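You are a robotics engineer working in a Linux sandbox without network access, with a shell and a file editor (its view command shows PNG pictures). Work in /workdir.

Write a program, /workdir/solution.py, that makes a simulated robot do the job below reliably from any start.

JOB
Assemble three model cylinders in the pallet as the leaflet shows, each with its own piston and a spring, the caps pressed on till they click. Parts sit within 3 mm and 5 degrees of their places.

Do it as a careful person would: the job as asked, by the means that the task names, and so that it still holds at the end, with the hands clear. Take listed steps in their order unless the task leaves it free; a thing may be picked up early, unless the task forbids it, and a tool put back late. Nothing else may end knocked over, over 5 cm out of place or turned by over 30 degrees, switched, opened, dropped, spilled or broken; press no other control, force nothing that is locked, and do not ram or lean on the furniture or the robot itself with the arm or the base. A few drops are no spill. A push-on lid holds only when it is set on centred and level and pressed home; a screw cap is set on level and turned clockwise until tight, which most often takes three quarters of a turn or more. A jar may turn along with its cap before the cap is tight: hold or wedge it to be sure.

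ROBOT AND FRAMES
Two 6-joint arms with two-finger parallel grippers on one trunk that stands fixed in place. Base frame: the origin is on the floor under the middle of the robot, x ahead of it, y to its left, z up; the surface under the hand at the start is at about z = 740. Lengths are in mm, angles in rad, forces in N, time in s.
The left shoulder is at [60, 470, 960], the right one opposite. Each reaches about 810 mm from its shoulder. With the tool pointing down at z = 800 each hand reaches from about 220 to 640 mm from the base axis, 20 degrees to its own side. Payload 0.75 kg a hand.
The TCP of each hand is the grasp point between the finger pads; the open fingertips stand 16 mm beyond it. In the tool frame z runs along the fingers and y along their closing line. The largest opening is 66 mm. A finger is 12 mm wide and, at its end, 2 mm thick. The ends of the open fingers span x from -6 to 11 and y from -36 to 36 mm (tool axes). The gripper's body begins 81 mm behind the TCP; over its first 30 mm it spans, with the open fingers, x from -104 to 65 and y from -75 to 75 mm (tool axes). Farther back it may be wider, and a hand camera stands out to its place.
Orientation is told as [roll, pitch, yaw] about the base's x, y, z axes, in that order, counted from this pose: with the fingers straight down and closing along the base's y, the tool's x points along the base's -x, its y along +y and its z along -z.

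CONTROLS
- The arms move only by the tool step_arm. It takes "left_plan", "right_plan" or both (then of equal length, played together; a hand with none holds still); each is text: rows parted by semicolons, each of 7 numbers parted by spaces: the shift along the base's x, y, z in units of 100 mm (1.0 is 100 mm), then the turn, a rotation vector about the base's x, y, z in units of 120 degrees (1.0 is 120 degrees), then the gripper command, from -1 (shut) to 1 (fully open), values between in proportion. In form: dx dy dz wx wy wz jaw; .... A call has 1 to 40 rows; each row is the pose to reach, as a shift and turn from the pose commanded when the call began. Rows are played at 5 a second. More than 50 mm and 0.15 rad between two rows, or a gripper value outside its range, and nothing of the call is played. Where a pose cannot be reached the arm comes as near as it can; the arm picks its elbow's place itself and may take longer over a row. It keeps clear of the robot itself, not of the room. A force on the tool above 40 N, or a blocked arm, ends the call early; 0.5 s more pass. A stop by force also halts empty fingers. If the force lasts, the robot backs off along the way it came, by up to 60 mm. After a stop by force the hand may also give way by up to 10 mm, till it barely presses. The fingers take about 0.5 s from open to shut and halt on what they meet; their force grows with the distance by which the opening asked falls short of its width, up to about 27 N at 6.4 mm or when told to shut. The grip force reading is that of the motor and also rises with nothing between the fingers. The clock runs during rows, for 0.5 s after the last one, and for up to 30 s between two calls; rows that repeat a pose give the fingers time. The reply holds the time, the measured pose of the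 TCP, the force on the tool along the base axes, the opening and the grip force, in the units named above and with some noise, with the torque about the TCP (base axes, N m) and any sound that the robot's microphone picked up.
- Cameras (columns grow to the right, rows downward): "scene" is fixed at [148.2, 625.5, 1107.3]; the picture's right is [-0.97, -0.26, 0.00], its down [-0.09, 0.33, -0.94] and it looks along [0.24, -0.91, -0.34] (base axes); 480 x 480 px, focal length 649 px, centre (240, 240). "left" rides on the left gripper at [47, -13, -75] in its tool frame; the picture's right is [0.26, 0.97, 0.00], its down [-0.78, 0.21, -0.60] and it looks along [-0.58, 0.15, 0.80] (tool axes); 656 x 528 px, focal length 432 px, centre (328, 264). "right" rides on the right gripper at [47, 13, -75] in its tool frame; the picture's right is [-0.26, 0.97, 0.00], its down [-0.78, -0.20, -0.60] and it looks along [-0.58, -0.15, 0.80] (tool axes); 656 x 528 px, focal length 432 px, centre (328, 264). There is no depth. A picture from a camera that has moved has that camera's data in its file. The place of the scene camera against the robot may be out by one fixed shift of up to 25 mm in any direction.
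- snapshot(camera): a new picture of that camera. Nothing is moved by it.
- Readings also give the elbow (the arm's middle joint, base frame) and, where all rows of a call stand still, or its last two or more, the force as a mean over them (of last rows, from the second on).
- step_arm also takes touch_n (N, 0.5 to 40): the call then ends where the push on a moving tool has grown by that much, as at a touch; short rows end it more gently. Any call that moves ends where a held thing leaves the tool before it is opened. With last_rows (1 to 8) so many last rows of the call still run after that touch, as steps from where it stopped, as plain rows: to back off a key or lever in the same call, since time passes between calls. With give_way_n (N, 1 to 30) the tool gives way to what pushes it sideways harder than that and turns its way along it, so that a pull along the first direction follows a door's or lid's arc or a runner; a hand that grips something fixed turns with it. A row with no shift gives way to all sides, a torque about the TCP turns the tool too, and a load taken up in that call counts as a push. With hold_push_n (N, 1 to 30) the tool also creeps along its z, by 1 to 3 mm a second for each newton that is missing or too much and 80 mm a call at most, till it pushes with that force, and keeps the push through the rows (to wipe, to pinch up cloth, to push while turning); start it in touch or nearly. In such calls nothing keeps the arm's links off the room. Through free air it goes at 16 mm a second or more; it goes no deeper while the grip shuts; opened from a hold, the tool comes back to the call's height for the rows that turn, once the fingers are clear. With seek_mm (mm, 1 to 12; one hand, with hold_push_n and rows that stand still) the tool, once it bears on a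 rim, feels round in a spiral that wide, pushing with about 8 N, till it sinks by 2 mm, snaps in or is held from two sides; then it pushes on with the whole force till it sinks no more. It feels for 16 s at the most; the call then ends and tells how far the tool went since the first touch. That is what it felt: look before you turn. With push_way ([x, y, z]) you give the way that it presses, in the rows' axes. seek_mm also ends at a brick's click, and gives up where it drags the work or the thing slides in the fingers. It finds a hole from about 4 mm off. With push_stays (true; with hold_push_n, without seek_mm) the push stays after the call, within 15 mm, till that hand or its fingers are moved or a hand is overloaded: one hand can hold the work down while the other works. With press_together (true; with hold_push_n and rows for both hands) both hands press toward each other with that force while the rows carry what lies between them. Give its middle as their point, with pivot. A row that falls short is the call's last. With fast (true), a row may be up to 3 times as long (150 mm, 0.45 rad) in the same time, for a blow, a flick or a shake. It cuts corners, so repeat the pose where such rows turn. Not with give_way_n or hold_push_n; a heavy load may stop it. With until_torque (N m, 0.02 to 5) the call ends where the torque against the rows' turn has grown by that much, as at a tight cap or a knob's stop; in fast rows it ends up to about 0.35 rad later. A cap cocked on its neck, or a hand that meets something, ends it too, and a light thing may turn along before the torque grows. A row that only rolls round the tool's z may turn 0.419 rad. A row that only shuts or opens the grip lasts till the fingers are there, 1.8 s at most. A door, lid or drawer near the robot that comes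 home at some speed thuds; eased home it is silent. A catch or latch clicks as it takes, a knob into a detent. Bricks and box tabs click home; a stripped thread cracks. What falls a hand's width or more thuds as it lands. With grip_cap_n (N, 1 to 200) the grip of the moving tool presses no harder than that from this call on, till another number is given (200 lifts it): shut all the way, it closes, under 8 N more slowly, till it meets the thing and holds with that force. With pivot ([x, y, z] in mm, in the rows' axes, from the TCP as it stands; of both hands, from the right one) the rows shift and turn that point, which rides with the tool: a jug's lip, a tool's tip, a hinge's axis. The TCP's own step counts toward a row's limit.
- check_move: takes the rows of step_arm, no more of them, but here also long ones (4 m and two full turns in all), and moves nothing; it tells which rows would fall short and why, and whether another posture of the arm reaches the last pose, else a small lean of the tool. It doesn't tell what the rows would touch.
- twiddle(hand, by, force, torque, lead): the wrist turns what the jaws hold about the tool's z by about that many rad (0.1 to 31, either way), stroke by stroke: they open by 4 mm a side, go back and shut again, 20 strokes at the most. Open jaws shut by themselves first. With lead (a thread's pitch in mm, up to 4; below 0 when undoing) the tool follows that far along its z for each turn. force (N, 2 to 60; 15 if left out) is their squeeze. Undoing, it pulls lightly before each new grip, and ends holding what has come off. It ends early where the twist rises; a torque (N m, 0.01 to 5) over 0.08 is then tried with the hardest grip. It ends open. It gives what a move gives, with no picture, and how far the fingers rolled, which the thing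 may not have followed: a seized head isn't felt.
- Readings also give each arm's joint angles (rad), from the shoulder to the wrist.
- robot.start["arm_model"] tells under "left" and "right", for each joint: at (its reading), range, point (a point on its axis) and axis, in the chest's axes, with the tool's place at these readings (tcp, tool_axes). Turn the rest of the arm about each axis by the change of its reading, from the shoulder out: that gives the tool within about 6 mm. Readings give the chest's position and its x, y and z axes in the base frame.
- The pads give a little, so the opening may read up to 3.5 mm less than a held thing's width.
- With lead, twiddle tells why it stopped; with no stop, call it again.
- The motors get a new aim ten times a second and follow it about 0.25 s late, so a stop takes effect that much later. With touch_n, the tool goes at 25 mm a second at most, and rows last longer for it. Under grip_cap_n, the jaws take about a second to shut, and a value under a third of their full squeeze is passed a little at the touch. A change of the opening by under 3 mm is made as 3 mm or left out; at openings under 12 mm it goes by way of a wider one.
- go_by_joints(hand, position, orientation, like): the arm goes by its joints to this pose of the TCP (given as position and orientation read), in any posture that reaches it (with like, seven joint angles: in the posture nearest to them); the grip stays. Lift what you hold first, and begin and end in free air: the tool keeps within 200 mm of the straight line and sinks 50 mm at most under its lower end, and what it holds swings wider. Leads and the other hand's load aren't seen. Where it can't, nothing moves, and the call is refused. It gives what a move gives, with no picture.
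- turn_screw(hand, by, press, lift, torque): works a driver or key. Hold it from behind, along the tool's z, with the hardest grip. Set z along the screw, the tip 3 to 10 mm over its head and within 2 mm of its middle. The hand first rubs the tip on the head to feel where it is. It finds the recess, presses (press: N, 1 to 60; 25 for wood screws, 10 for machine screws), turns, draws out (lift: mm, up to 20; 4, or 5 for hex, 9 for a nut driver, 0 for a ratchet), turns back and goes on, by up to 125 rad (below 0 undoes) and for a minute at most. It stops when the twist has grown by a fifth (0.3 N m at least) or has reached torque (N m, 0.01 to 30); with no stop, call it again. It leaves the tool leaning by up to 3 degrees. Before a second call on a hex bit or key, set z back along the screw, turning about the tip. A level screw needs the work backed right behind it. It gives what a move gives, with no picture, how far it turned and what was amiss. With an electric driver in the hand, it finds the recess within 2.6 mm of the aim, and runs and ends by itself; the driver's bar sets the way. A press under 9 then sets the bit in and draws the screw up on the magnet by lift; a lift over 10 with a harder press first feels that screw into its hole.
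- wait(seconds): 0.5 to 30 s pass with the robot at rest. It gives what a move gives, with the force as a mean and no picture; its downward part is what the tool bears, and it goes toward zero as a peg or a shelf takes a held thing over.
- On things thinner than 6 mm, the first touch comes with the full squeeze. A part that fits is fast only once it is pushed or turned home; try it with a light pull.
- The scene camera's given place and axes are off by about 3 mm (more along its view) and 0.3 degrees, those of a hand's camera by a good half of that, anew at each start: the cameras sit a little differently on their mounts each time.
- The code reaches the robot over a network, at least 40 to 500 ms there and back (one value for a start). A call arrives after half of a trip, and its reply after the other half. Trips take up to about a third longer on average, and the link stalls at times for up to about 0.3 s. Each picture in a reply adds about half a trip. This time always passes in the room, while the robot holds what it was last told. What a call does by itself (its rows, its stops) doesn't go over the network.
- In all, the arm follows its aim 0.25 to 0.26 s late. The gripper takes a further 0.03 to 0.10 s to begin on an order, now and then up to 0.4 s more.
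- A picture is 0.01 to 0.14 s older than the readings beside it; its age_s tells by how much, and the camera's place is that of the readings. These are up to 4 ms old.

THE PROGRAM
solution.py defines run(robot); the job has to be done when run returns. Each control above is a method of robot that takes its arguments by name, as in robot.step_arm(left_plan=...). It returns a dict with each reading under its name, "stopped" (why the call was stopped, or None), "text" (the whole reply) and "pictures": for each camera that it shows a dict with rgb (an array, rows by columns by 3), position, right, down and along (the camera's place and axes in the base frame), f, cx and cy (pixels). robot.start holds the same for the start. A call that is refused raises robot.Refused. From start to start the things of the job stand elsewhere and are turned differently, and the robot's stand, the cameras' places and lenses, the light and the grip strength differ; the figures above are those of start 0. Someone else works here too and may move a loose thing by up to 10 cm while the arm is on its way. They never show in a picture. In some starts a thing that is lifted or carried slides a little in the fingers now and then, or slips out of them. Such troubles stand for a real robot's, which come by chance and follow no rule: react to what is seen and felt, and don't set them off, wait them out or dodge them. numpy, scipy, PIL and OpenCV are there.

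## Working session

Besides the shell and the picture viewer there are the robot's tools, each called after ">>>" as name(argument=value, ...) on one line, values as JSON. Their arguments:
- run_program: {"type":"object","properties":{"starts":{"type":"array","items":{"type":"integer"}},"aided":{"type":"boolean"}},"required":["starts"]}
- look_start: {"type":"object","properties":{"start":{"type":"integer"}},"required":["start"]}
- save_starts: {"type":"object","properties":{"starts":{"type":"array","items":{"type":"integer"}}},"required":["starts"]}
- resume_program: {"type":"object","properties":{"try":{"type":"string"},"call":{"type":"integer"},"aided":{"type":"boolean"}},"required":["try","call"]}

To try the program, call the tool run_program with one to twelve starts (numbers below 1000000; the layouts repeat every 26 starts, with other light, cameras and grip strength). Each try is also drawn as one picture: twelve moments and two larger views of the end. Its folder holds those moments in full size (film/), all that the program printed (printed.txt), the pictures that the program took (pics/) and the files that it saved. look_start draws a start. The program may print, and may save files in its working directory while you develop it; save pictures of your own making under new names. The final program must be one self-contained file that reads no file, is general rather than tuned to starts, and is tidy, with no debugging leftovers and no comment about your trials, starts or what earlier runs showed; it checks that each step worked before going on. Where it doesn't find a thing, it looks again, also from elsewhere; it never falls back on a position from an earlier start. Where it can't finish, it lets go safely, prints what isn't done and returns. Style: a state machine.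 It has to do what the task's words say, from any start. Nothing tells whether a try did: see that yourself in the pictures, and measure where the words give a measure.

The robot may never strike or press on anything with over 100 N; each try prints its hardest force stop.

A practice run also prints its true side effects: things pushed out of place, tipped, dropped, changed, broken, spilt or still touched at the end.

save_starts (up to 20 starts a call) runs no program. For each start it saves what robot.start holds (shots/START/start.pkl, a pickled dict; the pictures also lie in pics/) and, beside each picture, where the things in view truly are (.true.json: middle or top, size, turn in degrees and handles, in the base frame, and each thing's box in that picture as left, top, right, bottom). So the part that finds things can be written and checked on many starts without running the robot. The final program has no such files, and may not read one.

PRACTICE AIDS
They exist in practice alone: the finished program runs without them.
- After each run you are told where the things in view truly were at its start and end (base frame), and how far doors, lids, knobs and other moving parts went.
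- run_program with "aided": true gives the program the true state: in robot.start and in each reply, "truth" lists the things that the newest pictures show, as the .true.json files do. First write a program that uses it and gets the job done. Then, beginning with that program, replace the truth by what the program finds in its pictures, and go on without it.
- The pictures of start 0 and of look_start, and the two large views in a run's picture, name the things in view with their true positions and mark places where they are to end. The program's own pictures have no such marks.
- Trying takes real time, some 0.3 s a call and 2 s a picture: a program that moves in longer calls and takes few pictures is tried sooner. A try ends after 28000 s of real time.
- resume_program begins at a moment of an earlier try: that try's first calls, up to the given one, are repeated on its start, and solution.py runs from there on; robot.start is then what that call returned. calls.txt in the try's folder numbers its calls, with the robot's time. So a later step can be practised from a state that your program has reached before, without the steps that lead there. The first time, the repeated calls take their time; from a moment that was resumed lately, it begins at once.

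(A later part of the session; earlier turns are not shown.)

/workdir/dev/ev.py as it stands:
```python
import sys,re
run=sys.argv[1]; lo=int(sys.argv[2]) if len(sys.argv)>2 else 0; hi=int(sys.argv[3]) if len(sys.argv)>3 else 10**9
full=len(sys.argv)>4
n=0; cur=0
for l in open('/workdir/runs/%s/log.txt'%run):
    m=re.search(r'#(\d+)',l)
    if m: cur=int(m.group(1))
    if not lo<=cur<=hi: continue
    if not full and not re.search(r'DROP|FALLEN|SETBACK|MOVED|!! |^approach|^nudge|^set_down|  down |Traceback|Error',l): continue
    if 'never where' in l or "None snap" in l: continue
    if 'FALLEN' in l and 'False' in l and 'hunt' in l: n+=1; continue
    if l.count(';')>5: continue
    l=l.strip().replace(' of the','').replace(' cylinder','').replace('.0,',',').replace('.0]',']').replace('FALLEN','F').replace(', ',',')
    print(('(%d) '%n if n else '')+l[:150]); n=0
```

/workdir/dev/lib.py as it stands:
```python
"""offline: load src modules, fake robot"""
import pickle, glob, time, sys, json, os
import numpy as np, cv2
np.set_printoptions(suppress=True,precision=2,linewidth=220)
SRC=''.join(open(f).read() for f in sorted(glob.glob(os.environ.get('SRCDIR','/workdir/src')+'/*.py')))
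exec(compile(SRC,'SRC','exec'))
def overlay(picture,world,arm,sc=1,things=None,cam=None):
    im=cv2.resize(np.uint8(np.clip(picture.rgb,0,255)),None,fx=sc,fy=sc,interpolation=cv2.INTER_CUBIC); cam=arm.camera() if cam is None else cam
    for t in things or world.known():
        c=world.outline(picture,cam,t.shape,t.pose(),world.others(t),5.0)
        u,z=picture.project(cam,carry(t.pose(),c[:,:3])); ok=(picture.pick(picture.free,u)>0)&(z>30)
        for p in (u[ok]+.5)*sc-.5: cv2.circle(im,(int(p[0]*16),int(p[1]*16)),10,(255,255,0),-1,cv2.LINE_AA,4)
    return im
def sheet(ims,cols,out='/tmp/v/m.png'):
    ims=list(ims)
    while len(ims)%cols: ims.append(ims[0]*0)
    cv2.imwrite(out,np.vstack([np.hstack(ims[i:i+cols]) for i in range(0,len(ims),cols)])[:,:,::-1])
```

```bash
cd /workdir && cat src/e_job.py
```

```text
# ---------------------------------------------------------------- the job

CARRY = 803.0                           # whatever hangs lowest on a hand travels at this height
LANE = np.array([-80.0, 0.0, 46.0])     # parts are carried this low along the pallet's front
# Leans of the fingers against a part's axis: those with which it can be fitted, and all others.
LEANS = list(np.radians([10, 5, 15, 20, 0, 24, 28]))
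STEEP = sorted(np.radians([*range(-175, 0, 5), *range(35, 181, 5)]), key=lambda lean: abs(lean - 0.33))
SWINGS = np.radians(np.arange(-90, 91, 15))
HELD = np.array([0.8, 0.8, 0.4, 0.015, 0.015, 0.0])      # doubt about a part just gripped
SEATED = np.array([0.3, 0.3, 0.3, 0.005, 0.005, 0.0])    # about one in its pocket or bore
PERCHED = np.array([0.8, 0.8, 1.5, 0.03, 0.03, 0.0])     # about a cap
AIMS = np.array([[0, 0, 0], [0, 0, 0], [-1, 0, 0], [1, 0, 0], [0, 1, 0], [0, -1, 0]])
MOST_SETBACKS = 20                      # for one part

# For each kind: how far below its top the fingertips grip, the width there, from what slant
# (degrees) and height it rocks back upright, and the score from which it is plainly seen in its
# place; then the height of its foot over its host's: at the mouth, once it has entered, when let
# go, and at home.
Handling = namedtuple("Handling", "bite width rocks drop plain mouth entered release home")
HANDLING = {"body": Handling(12.0, 40.0, 46, 20, 0.5, 24.0, 22.0, 13.5, 15.0),
            "piston": Handling(7.0, 8.0, 38, 20, 0.35, 21.0, 18.8, 14.5, 2.0),
            "spring": Handling(6.0, 15.8, 21, 16, 0.68, 21.0, 18.8, 13.5, 5.0),
            "cap": Handling(3.5, 40.0, 72, 60, 0.6, 25.0, 24.8, 24.8, 21.0)}
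CAP_ON_SPRING = 24.0


class Unfinished(Exception):
    """The present step cannot be done."""


def handling(part):
    return HANDLING[part.shape.kind]


def pointing(point, target, heading, lean):
    """The tool's pose that has a point of the tool at target."""
    axes = tool_axes(heading, lean)
    return frame(target - axes @ point, axes)


def placing(held, foot, heading):
    """The tool's pose that stands a part, held so in the tool frame, upright at foot."""
    axes = tool_axes(heading, 0)
    axis = axes @ held[:3, 2]
    axes = turn(unit(np.cross(axis, UP)) * np.arccos(np.clip(axis[2], -1, 1))) @ axes
    return frame(foot - axes @ held[:3, 3], axes)


def lean_in(held):
    """The fingers' lean against the axis of a part that is held so."""
    return np.arctan2(-held[0, 2], -held[2, 2])


class Job:
    """The state machine: each state is a method that returns the next one."""

    def __init__(self, robot):
        self.bench = bench = Bench()
        self.arms = {side: Arm(side, robot, bench) for side in SIDES}
        self.hosts = {part: bench.pallet for part in bench.bodies}
        for parts in (bench.pistons, bench.springs, bench.caps):
            self.hosts.update(zip(parts, bench.bodies))
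        self.done, self.failed = [], {}
        self.part = self.lean = self.spin = self.heading = self.opening = None
        self.takers = None      # if the part is to be put down: the arms that must then reach it
        self.taken_at = None    # the tool's pose when it gripped the part
        self.search = []        # where a missing part is yet to be sought
        self.floor = None       # the height that it is taken to lie at, if not on the ground
        self.inserted = False   # whether it was led into its place, rather than lost over it
        self.nudged = False     # whether the last try at it was a push instead of a grip
        self.arm = self.arms["left"]
        self.setbacks = self.misses = self.presses = self.clicks = 0

    def run(self):
        state = self.survey
        while state is not None:
            try:
                state = state()
            except Interrupted:
                self.setbacks += 1
                state = self.recover if self.setbacks < 2 * MOST_SETBACKS else self.report
            except Unfinished as reason:
                self.failed.setdefault(self.part, str(reason))
                state = self.give_up

    def setback(self, reason):
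        self.setbacks += 1
        if self.setbacks > MOST_SETBACKS and self.part not in self.failed:
            raise Unfinished(reason)

    # ------------------------------------------------------------ moves

    def make_way(self, arm):
        for other in self.arms.values():
            if other is not arm:
                self.park(other)

    def fly(self, arm, pose):
        """Takes the hand over everything on the table to a pose."""
        self.make_way(arm)
        self.go_over(arm, pose)

    def park(self, arm):
        pose = frame([350, 0.92 * arm.shoulder[1], 930], tool_axes(0, 0))
        if np.linalg.norm(arm.goal[:3, 3] - pose[:3, 3]) > 40:
            self.go_over(arm, pose)

    def cleared(self, arm, pose, height):
        """The pose, raised if need be so that all on the hand is at least at this height."""
        hanging = np.vstack([TIP, HAND] + [carry(thing.local, hull) for thing in self.bench.things
                                           if thing.holder is arm for hull in thing.shape.hulls])
        return raised(pose, max(0, height - carry(pose, hanging)[:, 2].min()))

    def go_over(self, arm, pose):
        stops = [pose]
        if np.linalg.norm((twist_between(arm.goal, pose) * METRIC)[[0, 1, 3, 4, 5]]) > 15:
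            first, last = (self.cleared(arm, end, CARRY) for end in (arm.goal, pose))
            stops = [*([first] if first[2, 3] > arm.goal[2, 3] + 3 else []), *arm.detour(first, last),
                     *([last] if last[2, 3] > pose[2, 3] + 3 else []), pose]
        arm.travel(*stops)

    def go_round(self, arm, pose):
        """Carries the part to a pose over the pallet without passing over the other cylinders."""
        pallet, held = self.bench.pallet, self.part.local
        start, end = (carry_back(pallet.pose(), (tool @ held)[:3, 3]) for tool in (arm.goal, pose))
        corner = np.clip(start[1], -pallet.shape.half[1], pallet.shape.half[1])
        lane = [self.cleared(arm, placing(held, carry(pallet.pose(), LANE + [0, y, 0]), self.heading), TABLE + LANE[2])
                for y in (corner, end[1])]
        if (np.abs(start[:2]) < pallet.shape.half).all() or not all(arm.reaches(stop, 0.3) for stop in lane):
            self.go_over(arm, pose)
        else:
            first = self.cleared(arm, arm.goal, TABLE + LANE[2])
            arm.travel(first, *arm.detour(first, lane[0]), *lane, pose)

    def inspect(self, arms, point, distance, swing=0.0):
        """Looks at a point from about this far, with the first of the arms that can."""
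        spot = np.array([47, 0, -75]) + distance * unit(np.array([-0.42, 0, 0.9]))
        for lean in np.radians([0, 10, 20, 30, -15, -30]):
            for arm in arms:
                pose = pointing(spot, point, arm.bearing(point) + swing * np.sign(arm.shoulder[1]), lean)
                if (pose[0, 3] > 265 + 90 * min(lean, 0) and arm.reaches(pose, 0.35)
                        and (distance > 200 or self.bench.room(pose, WIDE, []) > 4)):
                    arm.opening = WIDE
                    self.fly(arm, pose)
                    return arm, *self.bench.look(arm)
        return None, None, set()

    def let_go(self, opening=None):
        """Opens just enough to clear the part (higher up, if the fingers jam) and draws back."""
        arm, opening = self.arm, opening or handling(self.part).width + 6
        for _ in range(3):
            arm.grip(opening)
            if arm.gap > opening - 1.5:
                break
            arm.grip(opening - 4)
            arm.ease(raised(arm.goal, 3))
        self.bench.views = []
        self.draw_back()

    def draw_back(self):
        arm = self.arm
        arm.travel(raised(arm.goal, 22), stride=10)
        arm.opening = WIDE
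        arm.travel(shifted(arm.goal, arm.goal[:3, :3] @ [5, 0, -20]))

    def holds(self):
        return abs(self.arm.gap + 1.3 - handling(self.part).width) < 3.0

    def sees_held(self, picture):
        """Measures anew how the part sits in the fingers, between which it can slide and pivot."""
        axes = self.arm.pose()[:3, :3]
        shifts = grid(10, 0.7)[:, [0, 2, 1]] @ axes.T
        turns = np.outer(np.radians(np.arange(-35, 36, 5)), axes[:, 1])
        return self.bench.reconsider(picture, self.arm, self.part, shifts, turns) > SEEN

    # ------------------------------------------------------------ plans

    def nearest(self, point):
        return sorted(self.arms.values(), key=lambda arm: np.linalg.norm(arm.shoulder - point))

    def loose_parts(self):
        return [part for part in self.hosts if part not in self.done and part.holder is None]

    def seat(self, height):
        """The point on the axis of the part's place, this high over its host's foot."""
        shape = self.part.shape
        y = self.bench.pockets[shape.colour] if shape.kind == "body" else 0
        return carry(self.hosts[self.part].pose(), [0, y, 0]) + UP * height

    def height(self):
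        return (self.part.place() - self.seat(0))[2]

    def easiest(self, arm, poses, opening, skipped, bend, margin=1.0):
        """The key of the pose that is in reach and leaves the hand most room, or None."""
        options = []
        for key, pose in poses.items():
            heading = np.arctan2(-pose[0, 1], pose[1, 1])
            swing = (heading - arm.bearing(pose[:3, 3]) + np.pi) % (2 * np.pi) - np.pi
            if abs(swing) < 1.75 and pose[0, 3] > 220 and slant(pose) > 125:
                room = self.bench.room(pose, opening, skipped) - 12 * abs(pose[2, 1])
                if room > margin:
                    options.append((abs(swing) + 0.2 * abs(heading) + 3 * abs(pose[2, 1])
                                    + 0.06 * max(0, 6 - room) ** 2, key))
        return next((key for _, key in sorted(options)
                     if arm.reaches(poses[key], bend) and arm.reaches(raised(poses[key], 50), bend)), None)

    def gripping(self, spin, lean):
        """The tool's pose that grips the part, and how far it had to rise to clear the ground.

        Spin and lean count in the part's frame, as if it stood upright.
        """
        part, how = self.part, handling(self.part)
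        pad = TIP - [0, 0, 1.0 if abs(lean) < 0.55 else 3.0]
        pose = part.pose() @ pointing(pad, UP * (part.shape.height - how.bite + 1), spin, lean)
        corners = carry(pose, [TIP + [x, y * (how.width / 2 + 8.5), 0] for x in (-3.5, 3.5) for y in (-1, 1)])
        rise = max(0.0, self.bench.ground(part.middle()[None])[0] + 0.7 - corners[:, 2].min())
        return raised(pose, rise), rise

    def pick_spin(self, arm, lean, opening, bend, margin):
        pose = self.part.pose()
        ahead = (unit((pose[:3, 3] - arm.shoulder) * [1, 1, 0]) + 20 * UP * (slant(pose) > 3)) @ pose[:3, :3]
        grips = {spin: self.gripping(spin, lean)
                 for spin in np.arctan2(ahead[1], ahead[0]) + np.radians(np.arange(0, 360, 15))}
        return self.easiest(arm, {spin: tool for spin, (tool, rise) in grips.items() if rise < 3},
                            opening, [self.part], bend, margin)

    def place_heading(self, arm, held, bend):
        foot = self.seat(handling(self.part).release)
        return self.easiest(arm, {heading: placing(held, foot, heading) for heading in arm.bearing(foot) + SWINGS},
                            handling(self.part).width + 6, [self.part, self.hosts[self.part]], bend)

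    def route(self, leans, margin, fitting):
        """An arm, lean and opening with which the part can be picked, and fitted if that is asked."""
        part, pose = self.part, self.part.pose()
        ends = part.shape.ends if slant(pose) > 60 else [frame()]
        for opening, lean, end in product(handling(part).width + np.array([12, 6]), leans, ends):
            part.local = pose @ end
            held = np.linalg.inv(self.gripping(0, lean)[0]) @ part.pose()
            for arm in self.nearest(part.place()):
                if (self.pick_spin(arm, lean, opening, 0.5, margin) is not None
                        and (not fitting or self.place_heading(arm, held, 0.6) is not None)):
                    return arm, lean, opening
        part.local = pose
        return None

    def lettings(self):
        """Costs and tool poses over the origin from which the held part comes upright.

        Failing that it is laid down, turned another way each time, to be gripped better.
        """
        part, how, upright, flat = self.part, handling(self.part), [], []
        rests, spun = part.shape.rests[1:], frame(axes=turn(UP * 1.4 * (self.setbacks % 3 - 1)))
        for lean in [lean_in(part.local), *np.radians(np.arange(-85, 86, 5))]:
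            tool = pointing(carry(part.local, part.shape.middle), np.zeros(3), 0, lean)
            pose = tool @ part.local
            tool = raised(tool, -pose[2, 3] - part.shape.lowest(pose[2, 2]))
            least = max(0, 10 - carry(tool, HAND)[:, 2].min(), 1 - carry(tool, [TIP, TOE])[:, 2].min())
            for fall in least + np.array([0, 14, 32]):
                if slant(pose) < how.rocks and fall < how.drop:
                    upright.append((fall / 15 + 2 * slant(pose) / how.rocks, raised(tool, fall)))
                flat.append((fall + min(abs(slant(pose) - rests) + rests / 4), spun @ raised(tool, fall)))
        return sorted(upright, key=itemgetter(0))[:12] + sorted(flat, key=itemgetter(0))[:3]

    def setting_down(self):
        """The tool's pose that leaves the held part on a free place, as upright and low as can be."""
        part, arm, bench = self.part, self.arm, self.bench
        spots, chosen = bench.free_spots(part), []
        stretch = np.max([np.linalg.norm(spots - taker.shoulder, axis=1) for taker in self.takers], axis=0)
        for index in np.argsort(stretch):
            if len(chosen) < 14 and all(level_distance(spots[index], spots[other]) > 35 for other in chosen):
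                chosen.append(index)
        options = [(cost + stretch[index] / 100 + 0.3 * abs(swing),
                    frame(spots[index], turn(UP * (arm.bearing(spots[index]) + swing))) @ tool)
                   for (cost, tool), index, swing in product(self.lettings(), chosen, SWINGS)]
        for _, pose in sorted(options, key=itemgetter(0)):
            if bench.room(pose, handling(part).width + 6, [part]) > 2 and arm.reaches(pose, 0.45):
                return pose
        return self.taken_at

    # ------------------------------------------------------------ states: finding

    def survey(self):
        """Finds the trays and the parts in them."""
        bench = self.bench
        for colour, arm in zip(("blue", "green"), self.arms.values()):
            tray, side = bench.trays[colour], np.sign(arm.shoulder[1])
            for x, y in ((420, 230), (420, 380), (420, 90), (540, 200), (540, 380), (340, 230)):
                point = np.array([x, side * y, TABLE])
                picture = self.inspect([arm], point, 360)[1]
< truncated lines 292-380 >
...elf.miss
        self.takers, route = None, self.route(LEANS, 1.0, True)
        if route is None:
            self.setback("it is out of reach")
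            route = self.route(LEANS + STEEP, 1.0, False)
            if route is None and (self.nudged or slant(self.part.pose()) < 20):
                route = self.route(LEANS + STEEP, -2.5, False)
            self.nudged = route is None
            if route is None:
                return self.nudge
            self.takers = list(self.arms.values()) if route[1] in LEANS else [route[0]]
        self.arm, self.lean, self.opening = route
        return self.approach

    def nudge(self):
        """Pushes a part that the fingers can't get round into the open."""
        part, bench = self.part, self.bench
        middle, points = part.middle(), carry(part.pose(), np.vstack(part.shape.hulls))
        pushes, lowest, highest = [], points[:, 2].min() - middle[2], points[:, 2].max() - middle[2]
        for angle in np.radians(np.arange(0, 360, 30)):
            way = turn(UP * angle)[:, 0]
            gain = min(bench.clearance(points + 24 * way + 2 * UP, [part]), middle[0] + 24 * way[0] - 215, 15)
            back = middle + way * (((points - middle) @ way).min() - 7)
            if bench.clearance(points + 8 * way + 2 * UP, [part]) > -1:
                pushes += [(rise / 2 - gain, back + rise * UP, 31 * way)
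                           for rise in np.arange(0.4 * lowest, highest - 1.5, 1.5)]
        part.refuted.append(middle)
        for (_, back, push), arm in product(sorted(pushes, key=itemgetter(0)), self.nearest(middle)):
            poses = [pointing(TIP, back, arm.bearing(back) + swing, lean)
                     for swing, lean in product(SWINGS, (0, 0.45, -0.35))]
            poses = {index: pose for index, pose in enumerate(poses) if bench.room(pose, 0, []) > 0.7
                     and all(bench.room(shifted(pose, share * push), 0, [part]) > 0.7 for share in (0.3, 0.6))}
            index = self.easiest(arm, {index: shifted(pose, push) for index, pose in poses.items()}, 0, [part], 0.45)
            if index is not None:
                self.arm, arm.opening, pose = arm, 0.0, poses[index]
                self.fly(arm, raised(pose, 25))
                arm.settle(raised(pose, 25))
                arm.ease(pose, 1.3)
                arm.travel(shifted(pose, push), stride=2.5)
                part.local, self.floor, bench.views = shifted(part.pose(), push), None, []
                self.draw_back()
                break
        return self.miss

    def find_grip(self, bend):
        for margin in (1.0, -2.5):
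            self.spin = self.pick_spin(self.arm, self.lean, self.opening, bend, margin)
            if self.spin is not None:
                return True
        return False

    def approach(self):
        """Looks at the part from where the hand will come in."""
        part, arm, bench = self.part, self.arm, self.bench
        self.find_grip(0.5)
        grip = self.gripping(self.spin, self.lean)[0]
        view = shifted(grip, grip[:3, :3] @ [10, 0, -60])
        arm.opening = WIDE
        self.fly(arm, raised(view, max(0, CARRY - 10 - carry(view, TIP)[2])))
        seen = bench.look(arm)[1]
        if part not in seen and not bench.find_fallen(arm, part, part.middle(), 10, self.floor):
            part.refuted.append(part.middle())
            return self.miss
        if self.find_grip(0.35):
            return self.pick
        self.setback("it is out of the fingers' reach")
        return self.plan

    def pick(self):
        """Grips the part across its axis."""
        part, arm, bench = self.part, self.arm, self.bench
        arm.opening = self.opening
        grip = self.gripping(self.spin, self.lean)[0]
        top = part.place()[2] - part.shape.lowest(-part.pose()[2, 2])
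        way = unit(UP - grip[2, 1] * grip[:3, 1])
        above = shifted(grip, way * (top + 9 - carry(grip, TIP)[2]) / way[2])
        self.go_over(arm, above)
        arm.settle(above)
        if part not in bench.look(arm)[1] and not part.refuted:
            part.refuted.append(part.middle())
            return self.miss
        grip = self.gripping(self.spin, self.lean)[0]
        arm.ease(grip, 1.3)
        for _ in range(2):
            if np.linalg.norm(arm.pose()[:3, 3] - grip[:3, 3]) > 1.0:
                arm.settle(grip, 1.4)
        arm.grip(0)
        if not self.holds():
            part.refuted.append(part.middle())
            self.let_go(self.opening if arm.gap < self.opening - 6 else WIDE)
            return self.miss
        held = np.linalg.inv(arm.pose()) @ part.pose()
        held[1, 3] -= carry(held, UP * (part.shape.height - handling(part).bite))[1]
        bench.put(part, arm.pose() @ held, HELD, arm)
        part.refuted, self.search, self.floor, self.taken_at, self.inserted = [], [], None, grip, False
        return self.lift

    def lift(self):
        arm = self.arm
        arm.travel(raised(arm.goal, 25), stride=10)
        if not self.holds():
            return self.recover
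        self.sees_held(self.bench.look(arm)[0])
        return self.set_down if self.takers else self.bring

    def bring(self):
        """Carries the part to over its place, and looks at both."""
        part, arm, bench = self.part, self.arm, self.bench
        if not self.can_fit():
            return self.put_aside
        self.make_way(arm)
        self.go_round(arm, placing(part.local, self.seat(handling(part).mouth + 27), self.heading))
        if not self.holds():
            return self.recover
        picture, seen = bench.look(arm)
        if not self.sees_held(picture):
            return self.put_aside
        if self.hosts[part] not in seen and bench.pallet not in seen:
            self.setback("the pallet is not to be seen")
            arm.travel(raised(arm.goal, 90))
            picture, seen = bench.look(arm)
            if bench.pallet not in seen:
                bench.find_fixture(picture, arm, bench.pallet, bench.pallet.place(), 110)
            return self.bring
        return self.align

    def can_fit(self):
        """Whether the part, as it now sits in the fingers, can be put in its place."""
        self.heading = self.place_heading(self.arm, self.part.local, 0.3)
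        return self.heading is not None and -5 < np.degrees(lean_in(self.part.local)) < 36

    def put_aside(self):
        """A part that sits badly in the fingers is put down, to be gripped anew."""
        self.setback("it would not stay straight in the fingers")
        self.takers = [self.arm]
        return self.set_down

    def set_down(self):
        """Stands the part on a free place, or lets it rock upright there."""
        part, arm, bench = self.part, self.arm, self.bench
        self.fly(arm, raised(self.setting_down(), 25))
        self.sees_held(bench.look(arm)[0])
        pose = self.setting_down()
        self.go_over(arm, raised(pose, 8))
        arm.settle(raised(pose, 8))
        if not self.holds():
            return self.recover
        arm.ease(raised(pose, -1), 1.3)
        ground = bench.ground(part.middle()[None])[0]
        stands = slant(part.pose()) < 6 and part.place()[2] < ground + 4
        bench.put(part, frame(np.r_[part.middle()[:2], ground]), STANDING / [15, 15, 1, 1, 1, 1])
        self.let_go()
        bench.look(arm)
        return self.choose if part in self.failed else self.plan if stands else self.examine

    # ------------------------------------------------------------ states: fitting

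    def aimed(self, height):
        """The tool's pose that has the part at this height on its axis; after misses, beside it."""
        return placing(self.part.local, self.seat(height) + 0.8 * AIMS[self.misses % len(AIMS)], self.heading)

    def align(self):
        """Brings the part to rest just over the mouth, by eye."""
        part, arm, bench = self.part, self.arm, self.bench
        if not self.can_fit():
            return self.put_aside
        hover = handling(part).mouth + 5
        self.go_over(arm, self.aimed(hover + 3))
        for attempt in range(4):
            arm.settle(self.aimed(hover))
            if not self.holds():
                return self.recover
            if not self.sees_held(bench.look(arm)[0]):
                break
            miss = twist_between(arm.pose(), self.aimed(hover))
            if np.linalg.norm(miss[:2]) < 1.1 + 0.3 * attempt and np.linalg.norm(miss[3:]) < 0.03:
                return self.insert
            if np.linalg.norm(miss * METRIC) > 12:
                break
        self.setback("it could not be lined up")
        return self.bring

    def insert(self):
        """Lowers the part lightly into the mouth, rubs it over the rim if need be, and leads it down."""
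        arm, how = self.arm, handling(self.part)
        inward = -unit((self.seat(0) - arm.shoulder) * [1, 1, 0])
        arm.goal = self.aimed(how.mouth + 5)
        arm.travel(self.aimed(how.entered - 3), stride=1.2)
        for pull in (2.5, 0.0):
            if self.height() > how.entered:
                arm.ease(shifted(self.aimed(how.entered - 2.5), pull * inward), 1.4)
        if self.height() > how.entered or level_distance(self.part.place(), self.seat(0)) > 3.0:
            self.misses += 1
            self.setback("it would not go in")
            arm.travel(self.aimed(how.mouth + 7), stride=5)
            return self.align
        if how.release < how.entered:
            arm.ease(placing(self.part.local, self.seat(how.release), self.heading), 1.3)
        return self.release

    def seat_part(self):
        """Takes it that the part has come to rest in its place, till a look tells better."""
        part, self.clicks = self.part, self.arm.clicks
        if part.shape.kind == "cap":
            self.bench.put(part, frame(self.seat(CAP_ON_SPRING)), PERCHED, self.hosts[part])
        else:
            self.bench.put(part, frame(self.seat(handling(part).home)), SEATED, self.hosts[part])

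    def release(self):
        self.seat_part()
        self.inserted = True
        self.let_go()
        return self.verify

    def sunk(self):
        """Whether the part is down in its pocket or bore."""
        how = handling(self.part)
        return (self.height() < max(how.home + 2.5, how.release + 3)
                and level_distance(self.part.place(), self.seat(0)) < 8)

    def verify(self):
        """Looks whether the part sits in its place. One that hangs on the rim is picked again."""
        part, arm, bench = self.part, self.arm, self.bench
        how = handling(part)
        rises = np.arange(-3, how.mouth - how.home + 5, 1.5)
        shifts = np.vstack([grid(5 if self.height() + rise > how.mouth - 5 else 1, 1.0) + UP * rise for rise in rises])
        for swing, least in ((None, how.plain), (0.6, how.plain), (-0.6, FOUND if self.inserted else how.plain)):
            picture = bench.look(arm)[0] if swing is None else self.inspect([arm], self.seat(how.mouth), 130, swing)[1]
            if picture:
                before = bench.remember()
                score = bench.reconsider(picture, arm, part, shifts, grid(0.2, 0.2))
                if score > (least if self.sunk() else max(how.plain, PLAIN)):
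                    break
                bench.restore(before)
        else:
            return self.miss
        capping = part.shape.kind == "cap"
        clicked = self.height() < how.home + 1.6 and (arm.clicks > self.clicks or self.presses > 1)
        if self.sunk() and (clicked or not capping):
            self.done.append(part)
            return self.choose
        if capping and level_distance(part.place(), self.seat(0)) < 1.5 and slant(part.pose()) < 5:
            return self.press
        self.setback("it would not sit in its place")
        bench.put(part, part.pose(), HELD)
        self.floor = self.seat(how.mouth - 1)[2]
        return self.plan

    def press(self):
        """Presses the cap home with the fingertips, harder and harder till it clicks."""
        part, arm, bench = self.part, self.arm, self.bench
        self.presses += 1
        if self.presses > 4:
            raise Unfinished("it would not click")

        def top(height):
            return self.seat(height + part.shape.height)
        for lean in np.radians([8, 12, 16, 20, 24, 28]):
            pose = pointing(TOE, top(CAP_ON_SPRING), arm.bearing(top(0)), lean)
            if arm.reaches(pose, 0.45):
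                break
        arm.opening = 16.0
        self.go_over(arm, raised(pose, 8))
        arm.settle(raised(pose, 6))
        bench.look(arm)
        arm.ease(frame(top(CAP_ON_SPRING - 1.5) - pose[:3, :3] @ TOE, pose[:3, :3]))
        bench.put(part, frame(self.seat(handling(part).home + 1)), PERCHED, self.hosts[part])
        for force in range(8, 39, 4):
            arm.push(force)
            if arm.clicks > self.clicks or arm.force > 33:
                break
        for share in (0.4, -0.1):
            arm.push(share * force)
        self.draw_back()
        return self.verify

    # ------------------------------------------------------------ states: mishaps and the end

    def recover(self):
        """After a stopped move or a slip: rises, and goes on from how things now are."""
        part, arm = self.part, self.arm
        self.bench.views = []
        arm.grip(arm.opening)
        if part is not None and part.held() and not self.holds():
            if level_distance(part.place(), self.seat(0)) < 35:
                self.seat_part()
            else:
                part.forget()
        if arm.goal[2, 3] < CARRY + 40:
            arm.travel(raised(arm.goal, 25), stride=10)
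        if part is None:
            return self.finish if self.failed else self.survey
        if part in self.failed:
            return self.give_up
        if part in self.done:
            return self.choose
        self.setback("the hand was stopped again and again")
        if part.held():
            return self.set_down if self.takers else self.bring
        arm.grip(WIDE)
        return self.verify if part.holder is not None else self.plan

    def give_up(self):
        """Leaves the part safely on the table, and goes on with the other cylinders."""
        if self.part is None:
            return self.finish
        if not self.part.held():
            return self.choose
        self.takers = [self.arm]
        return self.set_down

    def finish(self):
        for arm in self.arms.values():
            arm.opening = WIDE
            self.park(arm)
        return self.report

    def report(self):
        for part in self.hosts:
            if part not in self.done:
                reason = self.failed.get(part) or self.failed.get(None) or "an earlier step is not done"
                print("Not done: the %s is not fitted (%s)." % (part.name, reason))
        if len(self.done) == len(self.hosts):
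            print("All three cylinders are assembled.")


def run(robot):
    Job(robot).run()
```

```bash
cd /workdir && sed -n 285,385p src/e_job.py
```

```text
        """Finds the trays and the parts in them."""
        bench = self.bench
        for colour, arm in zip(("blue", "green"), self.arms.values()):
            tray, side = bench.trays[colour], np.sign(arm.shoulder[1])
            for x, y in ((420, 230), (420, 380), (420, 90), (540, 200), (540, 380), (340, 230)):
                point = np.array([x, side * y, TABLE])
                picture = self.inspect([arm], point, 360)[1]
                if picture and bench.find_fixture(picture, arm, tray, point, 170):
                    break
            else:
                raise Unfinished("the %s is not to be seen" % tray.name)
            arm.settle(arm.goal)
            for distance, swing in ((280, 0), (240, 0.5), (240, -0.5), (300, 0.9), (300, -0.9)):
                if swing < 0 and all(part.local is not None for part in bench.stock[colour]):
                    break
                _, picture, seen = self.inspect([arm], tray.place(), distance, swing)
                if picture:
                    bench.take_stock(picture, arm, seen, tray.place(), 100, bench.stock[colour])
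        return self.find_pallet

    def find_pallet(self):
        """Finds the pallet, and from its marks which pocket takes which body."""
        bench = self.bench
        middle = np.mean([tray.place() for tray in bench.trays.values()], axis=0)
        for y, distance, swing in ((0, 300, 0.4), (0, 260, -0.2), (0, 340, 0.8), (0, 340, -0.6),
                                   (100, 340, 0), (-100, 340, 0)):
            point = middle + [0, y, 0]
            arm, picture, seen = self.inspect(self.nearest(point), point, distance, swing)
            if picture and (bench.pallet in seen or bench.find_fixture(picture, arm, bench.pallet, point, 110)):
                bench.read_marks(picture, arm)
                if bench.pockets:
                    bench.centre = bench.pallet.place().copy()
                    return self.choose
        raise Unfinished("the pallet and its marks are not to be seen")

    def choose(self):
        """Takes up the leaflet's next step: the bodies, then pistons, springs and caps."""
        bench = self.bench
        earlier = [None] * 3
        for parts in (bench.bodies, bench.pistons, bench.springs, bench.caps):
            ready = [part for part, before in zip(parts, earlier)
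                     if part not in [*self.done, *self.failed] and before in [None, *self.done]]
            if ready:
                self.part = min(ready, key=lambda part: np.inf if part.local is None
                                else level_distance(part.place(), bench.centre))
                self.setbacks = self.misses = self.presses = 0
                self.search, self.floor, bench.views = [], None, []
                return self.plan
            earlier = parts
        return self.finish

    def miss(self):
        """Plans where to look for a part that is not where it should be: near there first."""
        bench, part = self.bench, self.part
        self.setback("it is never where it seemed to be")
        part.forget()
        points = [fixture.place() for fixture in bench.fixtures]
        points += [bench.centre + [x, y, 0] for x in (-130, 20) for y in range(-480, 481, 160)]
        last = points[0] if part.last_place is None else np.r_[part.last_place[:2], TABLE]
        points.sort(key=lambda point: level_distance(point, last))
        mouth = self.seat(handling(part).mouth)
        on_mouth = [(mouth, swing, mouth[2] - 1) for swing in (0.7, 0) if level_distance(last, mouth) < 35]
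        elsewhere = self.search or [(point, swing, None) for swing in (0, 0.8) for point in points]
        self.search = [(last, 0, None), *on_mouth, (last, 0.8, None), (last, -0.8, None), *elsewhere]
        return self.hunt

    def hunt(self):
        """Looks for the part at the next place: on the ground, or on the mouth that it belongs in."""
        bench, part = self.bench, self.part
        if not self.search:
            raise Unfinished("it is nowhere to be seen")
        point, swing, self.floor = self.search.pop(0)
        arm, picture, seen = self.inspect(self.nearest(point), point, 150 if self.floor else 250, swing)
        if picture is None:
            return self.hunt
        bench.take_stock(picture, arm, seen, point, 140, [other for other in self.loose_parts() if other is not part])
        return self.examine if bench.find_fallen(arm, part, point, 10 if self.floor else 110, self.floor) else self.hunt

    def examine(self):
        """Looks from close by and from another side at how a part lies that may have fallen."""
        bench, part = self.bench, self.part
        part.forget()
        point = part.last_place
        for distance, swing in ((165, -0.6), (165, 0.9), (210, 0.3)):
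            arm, picture, _ = self.inspect(self.nearest(point), point, distance, swing)
            if picture and bench.find_fallen(arm, part, point, 20, self.floor):
                return self.plan
        part.refuted += [point, point]
        return self.hunt if self.search else self.miss

    # ------------------------------------------------------------ states: fetching

    def plan(self):
        """Chooses the grip. A part that can't be fitted with any is first stood on the table."""
        if self.part.local is None:
            return self.miss
        self.takers, route = None, self.route(LEANS, 1.0, True)
        if route is None:
            self.setback("it is out of reach")
            route = self.route(LEANS + STEEP, 1.0, False)
            if route is None and (self.nudged or slant(self.part.pose()) < 20):
```

```bash
cd /workdir && cat src/d_bench.py
```

```text
# ---------------------------------------------------------------- finding and following things

CREEP = np.array([0.2, 0.2, 0.15, 0.015, 0.015, 0.0])    # of a held part, from look to look
ASKEW = np.array([2.0, 2.0, 2.0, 0.08, 0.08, 0.0])       # doubt about a part that was upset
STANDING = np.array([30, 30, 0.1, 0.001, 0.001, 0.0])
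LYING = np.array([10, 10, 0.5, 0.02, 0.02, 0.2])
LEANING = np.array([10, 10, 3.0, 0.2, 0.2, 0.2])
UNTURNED = np.zeros((1, 3))
COLOURS = ("red", "black", "silver")
HAND = np.array([[x, y, z] for x in np.linspace(-104, 65, 9) for y in np.linspace(-75, 75, 7) for z in (-81, -111)]
                + [[x, y, -200] for x in (-45, 45) for y in (-45, 45)])


def finger_points(opening):
    """Corners of the fingers' sections, in the tool frame."""
    return np.array([[x, sign * (opening / 2 + out), 15.9 - back]
                     for back in (0, 4, 8, 13, 20, 30, 42) for sign in (1, -1)
                     for x in (-2.5 - 0.36 * back, 3.5, 9.5 + 0.2 * back)
                     for out in (0.1 * back, 2.5 + 0.42 * back)])


class Bench(World):
    """The things of the job, and the ways to find them in a picture."""

    def __init__(self):
        super().__init__()
        self.trays = {colour: self.add(colour + " tray", Tray(colour)) for colour in ("blue", "green")}
        self.pallet = self.add("pallet", Pallet())
        self.bodies, self.pistons, self.springs, self.caps = [], [], [], []
        for colour in COLOURS:
            narrow = colour == "black"
            self.bodies.append(self.add(colour + " body", body(colour, 8.2 if narrow else 10.2)))
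            self.pistons.append(self.add("piston of the %s cylinder" % colour,
                                         piston("silver", 7.9) if narrow else piston("black", 9.9)))
            self.springs.append(self.add("spring of the %s cylinder" % colour, Spring()))
            self.caps.append(self.add("cap of the %s cylinder" % colour, cap()))
        self.stock = {"blue": self.bodies + self.pistons, "green": self.caps + self.springs}
        self.fixtures = [*self.trays.values(), self.pallet]
        self.pockets, self.centre = {}, None
        self.views = []     # the last pictures and their cameras' poses, the newest first

    def others(self, thing):
        return [other for other in self.known() if other is not thing]

    def ground(self, points):
        """The height of the table, tray or pallet at these places."""
        heights = [thing.shape.top(carry_back(thing.pose(), points))
                   for thing in self.fixtures if thing.local is not None]
        return TABLE + np.max([np.zeros(len(points)), *heights], axis=0)

    def vacant(self, points, thing, margin):
        """Which of these places lie at least margin from the other parts."""
        free = np.ones(len(points), bool)
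        for other in self.others(thing):
            if isinstance(other.shape, Round) and not other.held():
                apart = np.linalg.norm(points[:, :2] - other.place()[:2], axis=1)
                free &= apart > other.shape.radius + margin
        return free

    def surroundings(self, points):
        """The distance from the robot's stand, and from where the leaflet and other things may be."""
        x, y, z = (points - self.centre).T
        return min(np.maximum(points[:, 0] - 195, z - 125).min(),
                   np.maximum(65 + 0.57 * z - 0.82 * x, np.abs(y) - 250).min(),
                   np.max([z - 90, 385 - np.abs(y), -x], axis=0).min())

    def clearance(self, points, skipped, spare=0.0):
        """The points' least distance from all things but some."""
        return min(((thing.shape.distance(carry_back(thing.pose(), points)) - spare).min()
                    for thing in self.known() if thing not in skipped), default=np.inf)

    def room(self, tool, opening, skipped):
        """The hand's least distance from the table and from all things but some."""
        fingers, hand = carry(tool, finger_points(opening)), carry(tool, HAND)
        low = hand[hand[:, 2] < TABLE + 65]
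        points, spare = np.r_[fingers, low], np.r_[np.zeros(len(fingers)), np.full(len(low), 7)]
        return min(fingers[:, 2].min() - TABLE + 4, hand[:, 2].min() - TABLE - 7,
                   self.surroundings(hand), self.clearance(points, skipped, spare))

    def free_spots(self, part):
        """Places on the table and in the trays where the part can be stood."""
        spots = self.centre + grid(400, 10)
        x, y = (spots - self.centre).T[:2]
        spots = spots[(spots[:, 0] > 280) & (x > -200) & (x < np.where(np.abs(y) < 345, 40, -45))]
        spots[:, 2] = self.ground(spots)
        spots = spots[self.vacant(spots, part, part.shape.radius + 25)]
        for fixture in self.fixtures:
            spots = spots[fixture.shape.distance(carry_back(fixture.pose(), spots - 20 * UP)) > 31]
        return spots

    def refine(self, picture, camera, thing, pose, reach):
        """The best level shift of a pose, up to reach, and its score."""
        pixel, others = np.linalg.norm(pose[:3, 3] - camera[:3, 3]) / picture.f, self.others(thing)
        if reach > 12 * pixel:
            shifts, reach = grid(reach, 2.5 * pixel), 4.5 * pixel
            pose = self.match(picture, camera, thing.shape, pose, shifts, UNTURNED, 2.5, others)[0]
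        return self.match(picture, camera, thing.shape, pose, grid(reach, pixel), UNTURNED, 1.0, others)

    def candidates(self, picture, camera, thing, centre, reach, stances, floor=None):
        """Rough poses of a thing round a centre, and their scores, the likeliest first."""
        shape, found = thing.shape, []
        small = isinstance(shape, Round)
        tile, turns = 40 if small else 120, np.outer(shape.yaws, UP)
        for middle in np.r_[centre[:2], floor or TABLE] + grid(reach + tile / 2, tile):
            if self.in_view(picture, camera, shape, frame(middle)) < 0.25:
                continue
            step = (2.5 if small else 4.0) * np.linalg.norm(middle - camera[:3, 3]) / picture.f
            spots = middle + grid(tile / 2 + step, step)
            if small and floor is None:
                spots[:, 2] = self.ground(spots)
                pixels = picture.project(camera, spots + shape.middle)[0]
                spots = spots[self.vacant(spots, thing, 2.0)
                              & picture.outlined(pixels, shape.colour, 6 * shape.radius / step)]
            for stance in stances if len(spots) else ():
                found.append(self.match(picture, camera, shape, stance, spots, turns, 2.5 if small else 3.5))
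        return sorted(found, key=itemgetter(1), reverse=True)

    def find_part(self, picture, arm, part, centre, reach):
        """Looks for a part that stands upright."""
        camera = arm.camera()
        found = [self.match(picture, camera, part.shape, pose, grid(2.5, 0.5), UNTURNED, 1.0)
                 for pose, _ in self.candidates(picture, camera, part, centre, reach, part.shape.stances)[:4]]
        pose, score = max(found, key=itemgetter(1), default=(None, 0))
        if score > PLAIN:
            self.put(part, pose, STANDING)
            self.fit(picture, arm, {part: pose})

    def lay(self, picture, arm, part, pose, floor):
        """Fits a part that lies on the ground, or about on some floor, from a rough pose.

        Returns how far the fit is to be trusted.
        """
        shape, camera = part.shape, arm.camera()
        rests = abs(slant(pose) - shape.rests).min() < 0.1
        spread = LEANING if floor or not rests else STANDING if slant(pose) < 0.1 else LYING
        for span in (7.0, 4.0):
            if floor is None:
                middle = carry(pose, [shape.middle])
                over = pose[2, 3] + shape.lowest(pose[2, 2]) - self.ground(middle)[0]
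                if spread is STANDING:
                    over = min((over - stance[2, 3] for stance in shape.stances), key=abs)
                sight = middle[0] - camera[:3, 3]
                pose = shifted(pose, -over * sight / sight[2])
            self.put(part, pose, spread)
            agreed = self.fit(picture, arm, {part: pose}, span).get(part, 0)
            pose = part.pose()
        propped = self.clearance(part.middle()[None], [part]) < np.hypot(shape.radius, shape.height / 2) + 2
        return np.sqrt(agreed) * (1.15 if spread is STANDING else 1.0 if rests else 0.85 if propped else 0.6)

    def evidence(self, views, part):
        """How well the part's pose fits in some views, and on how long an outline that rests."""
        scores, lengths = [], []
        for picture, camera in views:
            curve = self.outline(picture, camera, part.shape, part.pose(), self.others(part), 3.0)
            pixels, normal, _ = picture.normals(camera, *placed(part.pose(), curve))
            free = picture.pick(picture.free, pixels)
            if not scores or free.sum() > 0.6 * len(free) > 0:
                scores.append(self.refine(picture, camera, part, part.pose(), 3.0 if scores else 0.1)[1])
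                lengths.append(picture.weights(pixels, normal, curve[:, 6])[:, 0] @ free + 0.2)
        return np.average(scores, weights=lengths), lengths[0]

    def sifted(self, picture, camera, part, on_top):
        """The picture without the other things or, if the part may be on top of one, their edges."""
        sifted = Sifted(picture)
        for other in self.others(part):
            shape, pose = other.shape, other.pose()
            if self.in_view(picture, camera, shape, pose) == 0:
                continue
            for corners in shape.walls:
                sifted.rule_out(picture.project(camera, carry(pose, corners))[0])
            for corners in () if on_top else shape.hulls:
                sifted.cover(picture.project(camera, carry(pose, corners))[0])
            curve = self.outline(picture, camera, shape, pose, (), 4.0)
            for pixel, (x, y), _ in zip(*picture.normals(camera, *placed(pose, curve))) if on_top else ():
                sifted.rule_out(pixel + np.outer((-2, 2), (-y, x)))
        return sifted

    def find_fallen(self, arm, part, centre, reach, floor):
        """Looks for a part that may lie in any way, but not where it was often sought in vain.

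        What the newest picture suggests has to agree with the ones before it.
        """
        views = [(self.sifted(picture, camera, part, bool(floor)), camera) for picture, camera in self.views]
        (picture, camera), before, tried = views[0], self.remember(), []
        most, best = 0.0, before
        for pose, _ in self.candidates(picture, camera, part, centre, reach, part.shape.tumbles, floor)[:250]:
            middle = carry(pose, part.shape.middle)
            near = [other for other in tried if np.linalg.norm(other[:3, 3] - pose[:3, 3]) < 25]
            if (len(tried) < 24 and len(near) < 14 and self.surroundings(middle[None]) > -35
                    and sum(level_distance(middle, place) < 10 for place in part.refuted) < 4
                    and all(np.linalg.norm((other - pose)[:3, 2:] * [20, 1]) > 5 for other in near)):
                tried.append(pose)
                trust = self.lay(picture, arm, part, pose, floor)
                score, length = self.evidence(views, part)
                if trust * score > 0.19 and (trust * score - 0.13) * length > most:
                    most, best = (trust * score - 0.13) * length, self.remember()
                self.restore(before)
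        self.restore(best)
        return best is not before

    def find_fixture(self, picture, arm, thing, centre, reach):
        """Looks for a tray or the pallet, and keeps it only if its outline then fits."""
        found = self.candidates(picture, arm.camera(), thing, centre, reach, thing.shape.stances)
        if not found or found[0][1] < 0.12:
            return False
        pose, before = found[0][0], self.remember()
        self.put(thing, shifted(pose, (TABLE - pose[2, 3]) * UP), RESTING)
        if self.fit(picture, arm, {thing: pose}, 12.0).get(thing, 0) > 0.45:
            return True
        self.restore(before)
        return False

    def follow(self, picture, arm, thing):
        """The thing's rough pose in the picture, or None. It may have been nudged a little."""
        camera, least = arm.camera(), SEEN if isinstance(thing.shape, Round) else 0.6 * SEEN
        doubt = min(2.5 * self.doubt(thing, arm)[:2].max() + 0.5, 20)
        pose, score = self.refine(picture, camera, thing, thing.pose(), doubt)
        if thing.holder is None and score < 0.6:
            nudge, better = self.refine(picture, camera, thing, thing.pose(), doubt + 6)
            if better > max(1.3 * score, least + 0.1):
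                self.loosen(thing, RESTING * np.linalg.norm(nudge[:3, 3] - thing.place()) / 30)
                return nudge
        return pose if score > least else None

    def look(self, arm):
        """Takes a picture and fits the known things to it. Returns it and the things seen."""
        picture = arm.snapshot()
        for thing in self.known():
            self.loosen(thing, CREEP if thing.held() else RESTING / 300)
        camera, guesses = arm.camera(), {}
        for thing in self.known():
            if (thing.held() and thing.holder is not arm
                    or self.in_view(picture, camera, thing.shape, thing.pose()) < 0.25):
                continue
            pose = self.follow(picture, arm, thing)
            if pose is not None:
                guesses[thing] = pose
        agreed = self.fit(picture, arm, guesses, 5.0)
        self.views = [(picture, arm.camera()), *self.views[:2]]
        return picture, {thing for thing in agreed if agreed[thing] > 0.35}

    def reconsider(self, picture, arm, part, shifts, turns):
        """Moves a part to a clearly better fit among some shifts and turns. Returns its score."""
        camera, before = arm.camera(), self.remember()
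        present = self.refine(picture, camera, part, part.pose(), 0.6)[1]
        rough = self.match(picture, camera, part.shape, part.pose(), shifts, turns, 2.5, self.others(part))[0]
        self.put(part, rough, ASKEW, part.holder)
        self.fit(picture, arm, {part: rough}, 7.0)
        score = self.refine(picture, camera, part, part.pose(), 0.6)[1]
        if min(score, 0.85) > max(1.2 * present, FOUND):
            return score
        self.restore(before)
        return present

    def take_stock(self, picture, arm, seen, centre, reach, parts):
        """Looks anew for the fixtures and the loose parts that are not where they were."""
        def missed(thing, share):
            return (thing.local is not None and thing not in seen
                    and self.in_view(picture, arm.camera(), thing.shape, thing.pose()) > share)
        for fixture in self.fixtures:
            if missed(fixture, 0.5):
                self.find_fixture(picture, arm, fixture, fixture.place(), 110)
        for part in parts:
            if missed(part, 0.9):
                part.forget()
        for part in parts:
            if part.local is None:
                self.find_part(picture, arm, part, centre, reach)

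    def read_marks(self, picture, arm):
        """Tells the pockets apart by the colours of the marks before them."""
        shape, colours = self.pallet.shape, []
        for y in shape.pockets:
            patch = np.array([[shape.mark_x + a, y + b, shape.base] for a in (-1.5, 0, 1.5) for b in range(-10, 11, 2)])
            pixels = picture.project(arm.camera(), carry(self.pallet.pose(), patch))[0]
            free = picture.pick(picture.free, pixels) > 0
            if free.mean() < 0.4:
                return
            colours.append(np.median(picture.pick(picture.rgb, pixels[free]), axis=0))
        colours = np.array(colours)
        redness = colours[:, 0] / (colours[:, 1:].mean(1) + 4)
        red = int(redness.argmax())
        black, silver = sorted({0, 1, 2} - {red}, key=lambda index: colours[index].sum())
        if redness[red] > 1.15 * redness[silver] and colours[silver].sum() > 1.15 * colours[black].sum():
            self.pockets = dict(zip(COLOURS, np.array(shape.pockets)[[red, black, silver]]))
```

```bash
cd /workdir && python3 dev/ev.py 021_start23 30 54 full | cut -c1-200 | head -90
```

```text
lift #30 t=111
look #32 l n3 gap 38.9 part s0.82 a0.72 host s-1.00 a-1.00 d[-1.3  0.1  0.7 -0.2  0.1] off[ 40.8 127.5  28.1] sl0.2
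same 0.82 0.82
bring #32 t=113
DROP #34 red body row 21/24 at [ 1. 62. 52.]
recover #34 t=121
SETBACK #36 recover red body: the hand was stopped again and again
verify #37 t=126
look #38 l n1 gap 66.1 part s0.38 a0.10 host s0.62 a0.84 d[-0.5 -0.5 -0.   0.1 -0.1] off[-0.5 -0.5 15. ] sl0.2
MOVED #38 verify red body 0.12->0.41 d[ -3.2   5.2   6.8   2.2 -16.7] off[-3.7  4.7 21.8] sl17.0
look #40 l n1 gap 66.1 part s0.34 a0.08 host s0.49 a0.81 d[-0.5 -0.4 -0.3  0.2 -0.2] off[-1.  -0.9 14.7] sl0.4
MOVED #40 verify red body 0.15->0.54 d[  1.9  -1.4  -6.3   0.2 -14. ] off[ 0.9 -2.3  8.3] sl14.3
choose #40 t=130
plan #40 t=130 silver body
approach #40 t=130 left lean 24 open 52 aside None sl0
look #42 l n4 gap 66.1 part s0.80 a0.75 host s-1.00 a-1.00 d[-0.8  0.3  0.  -0.  -0. ]
pick #42 t=136
look #45 l n4 gap 52.1 part s0.78 a0.73 host s-1.00 a-1.00 d[-0.2  0.1  0.  -0.  -0. ]
ease #46 err [-0.6  0.   0.8] F1
lift #49 t=169
look #51 l n4 gap 38.6 part s0.72 a0.66 host s-1.00 a-1.00 d[-0.2 -0.1  0.1  0.5 -0.3] off[ 40.  311.   29.5] sl0.4
same 0.74 0.75
bring #51 t=171
DROP #53 silver body row 27/32 at [ -0. -65.  52.]
recover #53 t=180
```

```bash
cd /workdir && cat dev/show.py | head -40; python3 dev/show.py 021_start23 3 70 420 38 40 56; ls runs/021_start23 | head -20
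```

```text
"""show.py run cols half px idx... : crops round the current part (or whole picture if half=0); idx may end in r for raw"""
import sys; sys.path.insert(0,'/workdir/dev')
from lib import *
class Run:
    def __init__(s,name):
        s.dir=glob.glob('/workdir/runs/%s*'%name)[0]; s.L=pickle.load(open(s.dir+'/log.pkl','rb')); s.looks={k['i']:k for k in pickle.load(open(s.dir+'/looks.pkl','rb'))}
        s.files=sorted(glob.glob(s.dir+'/pics/*.png')); s.files=[f for f in s.files if not f.split('/')[-1].startswith('000_')]
        s.files.sort(key=lambda f:int(f.split('/')[-1].split('_')[0]))
        s.snaps=[i for i,c in enumerate(s.L) if c[0]=='snapshot']; s.files=s.files[-len(s.snaps):]
    def rgb(s,i): return cv2.imread(s.files[s.snaps.index(i)])[:,:,::-1].copy()
    def shot(s,i): return dict(list(s.L[i][2]['pictures'].values())[0],rgb=s.rgb(i))
    def setup(s,i):
        k=s.looks[i]; b=Bench(); pic=Picture(s.shot(i)); pic.hide_fingers(k['mount'],k['gap'])
        for t in b.things:
            if t.name in k['poses']: b.put(t,k['poses'][t.name],RESTING)
        return k,b,pic
    def crop(s,i,half,px,raw=False,name=None,gamma=1.0):
        k,b,pic=s.setup(i); cam=k['cam']; N={t.name:t for t in b.things}
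        if half:
            t=N[name or k['part']]; c=t.place()+UP*t.shape.height/2; d=carry_back(cam,c)[2]; u=pic.project(cam,c)[0]; z=px/(2*half*pic.f/d); M=np.array([[z,0,px/2-z*u[0]],[0,z,px/2-z*u[1]]]); size=(px,px)
        else: z=px/656; M=np.array([[z,0,0],[0,z,0]]); size=(px,int(528*z))
        im=cv2.warpAffine(np.uint8(255*(s.rgb(i)/255)**gamma),M,size,flags=cv2.INTER_CUBIC)
        for t in [] if raw else b.known():
            cv=b.outline(pic,cam,t.shape,t.pose(),b.others(t),4.0); u,zz=pic.project(cam,carry(t.pose(),cv[:,:3])); u=u[(pic.pick(pic.free,u)>0)&(zz>20)]
            for p in u@M[:,:2].T+M[:,2]: cv2.circle(im,(int(p[0]*16),int(p[1]*16)),12,(255,255,0) if t.name==k['part'] else (0,255,0),-1,cv2.LINE_AA,4)
        cv2.putText(im,'%d %s'%(i,k['state']),(3,14),0,.45,(255,0,255)); return im
if __name__=='__main__':
    r=Run(sys.argv[1]); sheet([r.crop(int(a.rstrip('r')),float(sys.argv[3]),int(sys.argv[4]),a.endswith('r'),gamma=.8) for a in sys.argv[5:]],int(sys.argv[2]))
calls.txt
film
film.png
log.pkl
log.txt
looks.pkl
pics
printed.txt
saves.pkl
solution.pyTraceback (most recent call last):
  File "/workdir/dev/show.py", line 28, in <module>
    r=Run(sys.argv[1]); sheet([r.crop(int(a.rstrip('r')),float(sys.argv[3]),int(sys.argv[4]),a.endswith('r'),gamma=.8) for a in sys.argv[5:]],int(sys.argv[2]))
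                               ~~~~~~^^^^^^^^^^^^^^^^^^^^^^^^^^^^^^^^^^^^^^^^^^^^^^^^^^^^^^^^^^^^^^^^^^^^^^^^^^^^^^^^^
  File "/workdir/dev/show.py", line 18, in crop
    k,b,pic=s.setup(i); cam=k['cam']; N={t.name:t for t in b.things}
            ~~~~~~~^^^
  File "/workdir/dev/show.py", line 13, in setup
    k=s.looks[i]; b=Bench(); pic=Picture(s.shot(i)); pic.hide_fingers(k['mount'],k['gap'])
      ~~~~~~~^^^
KeyError: 56
```

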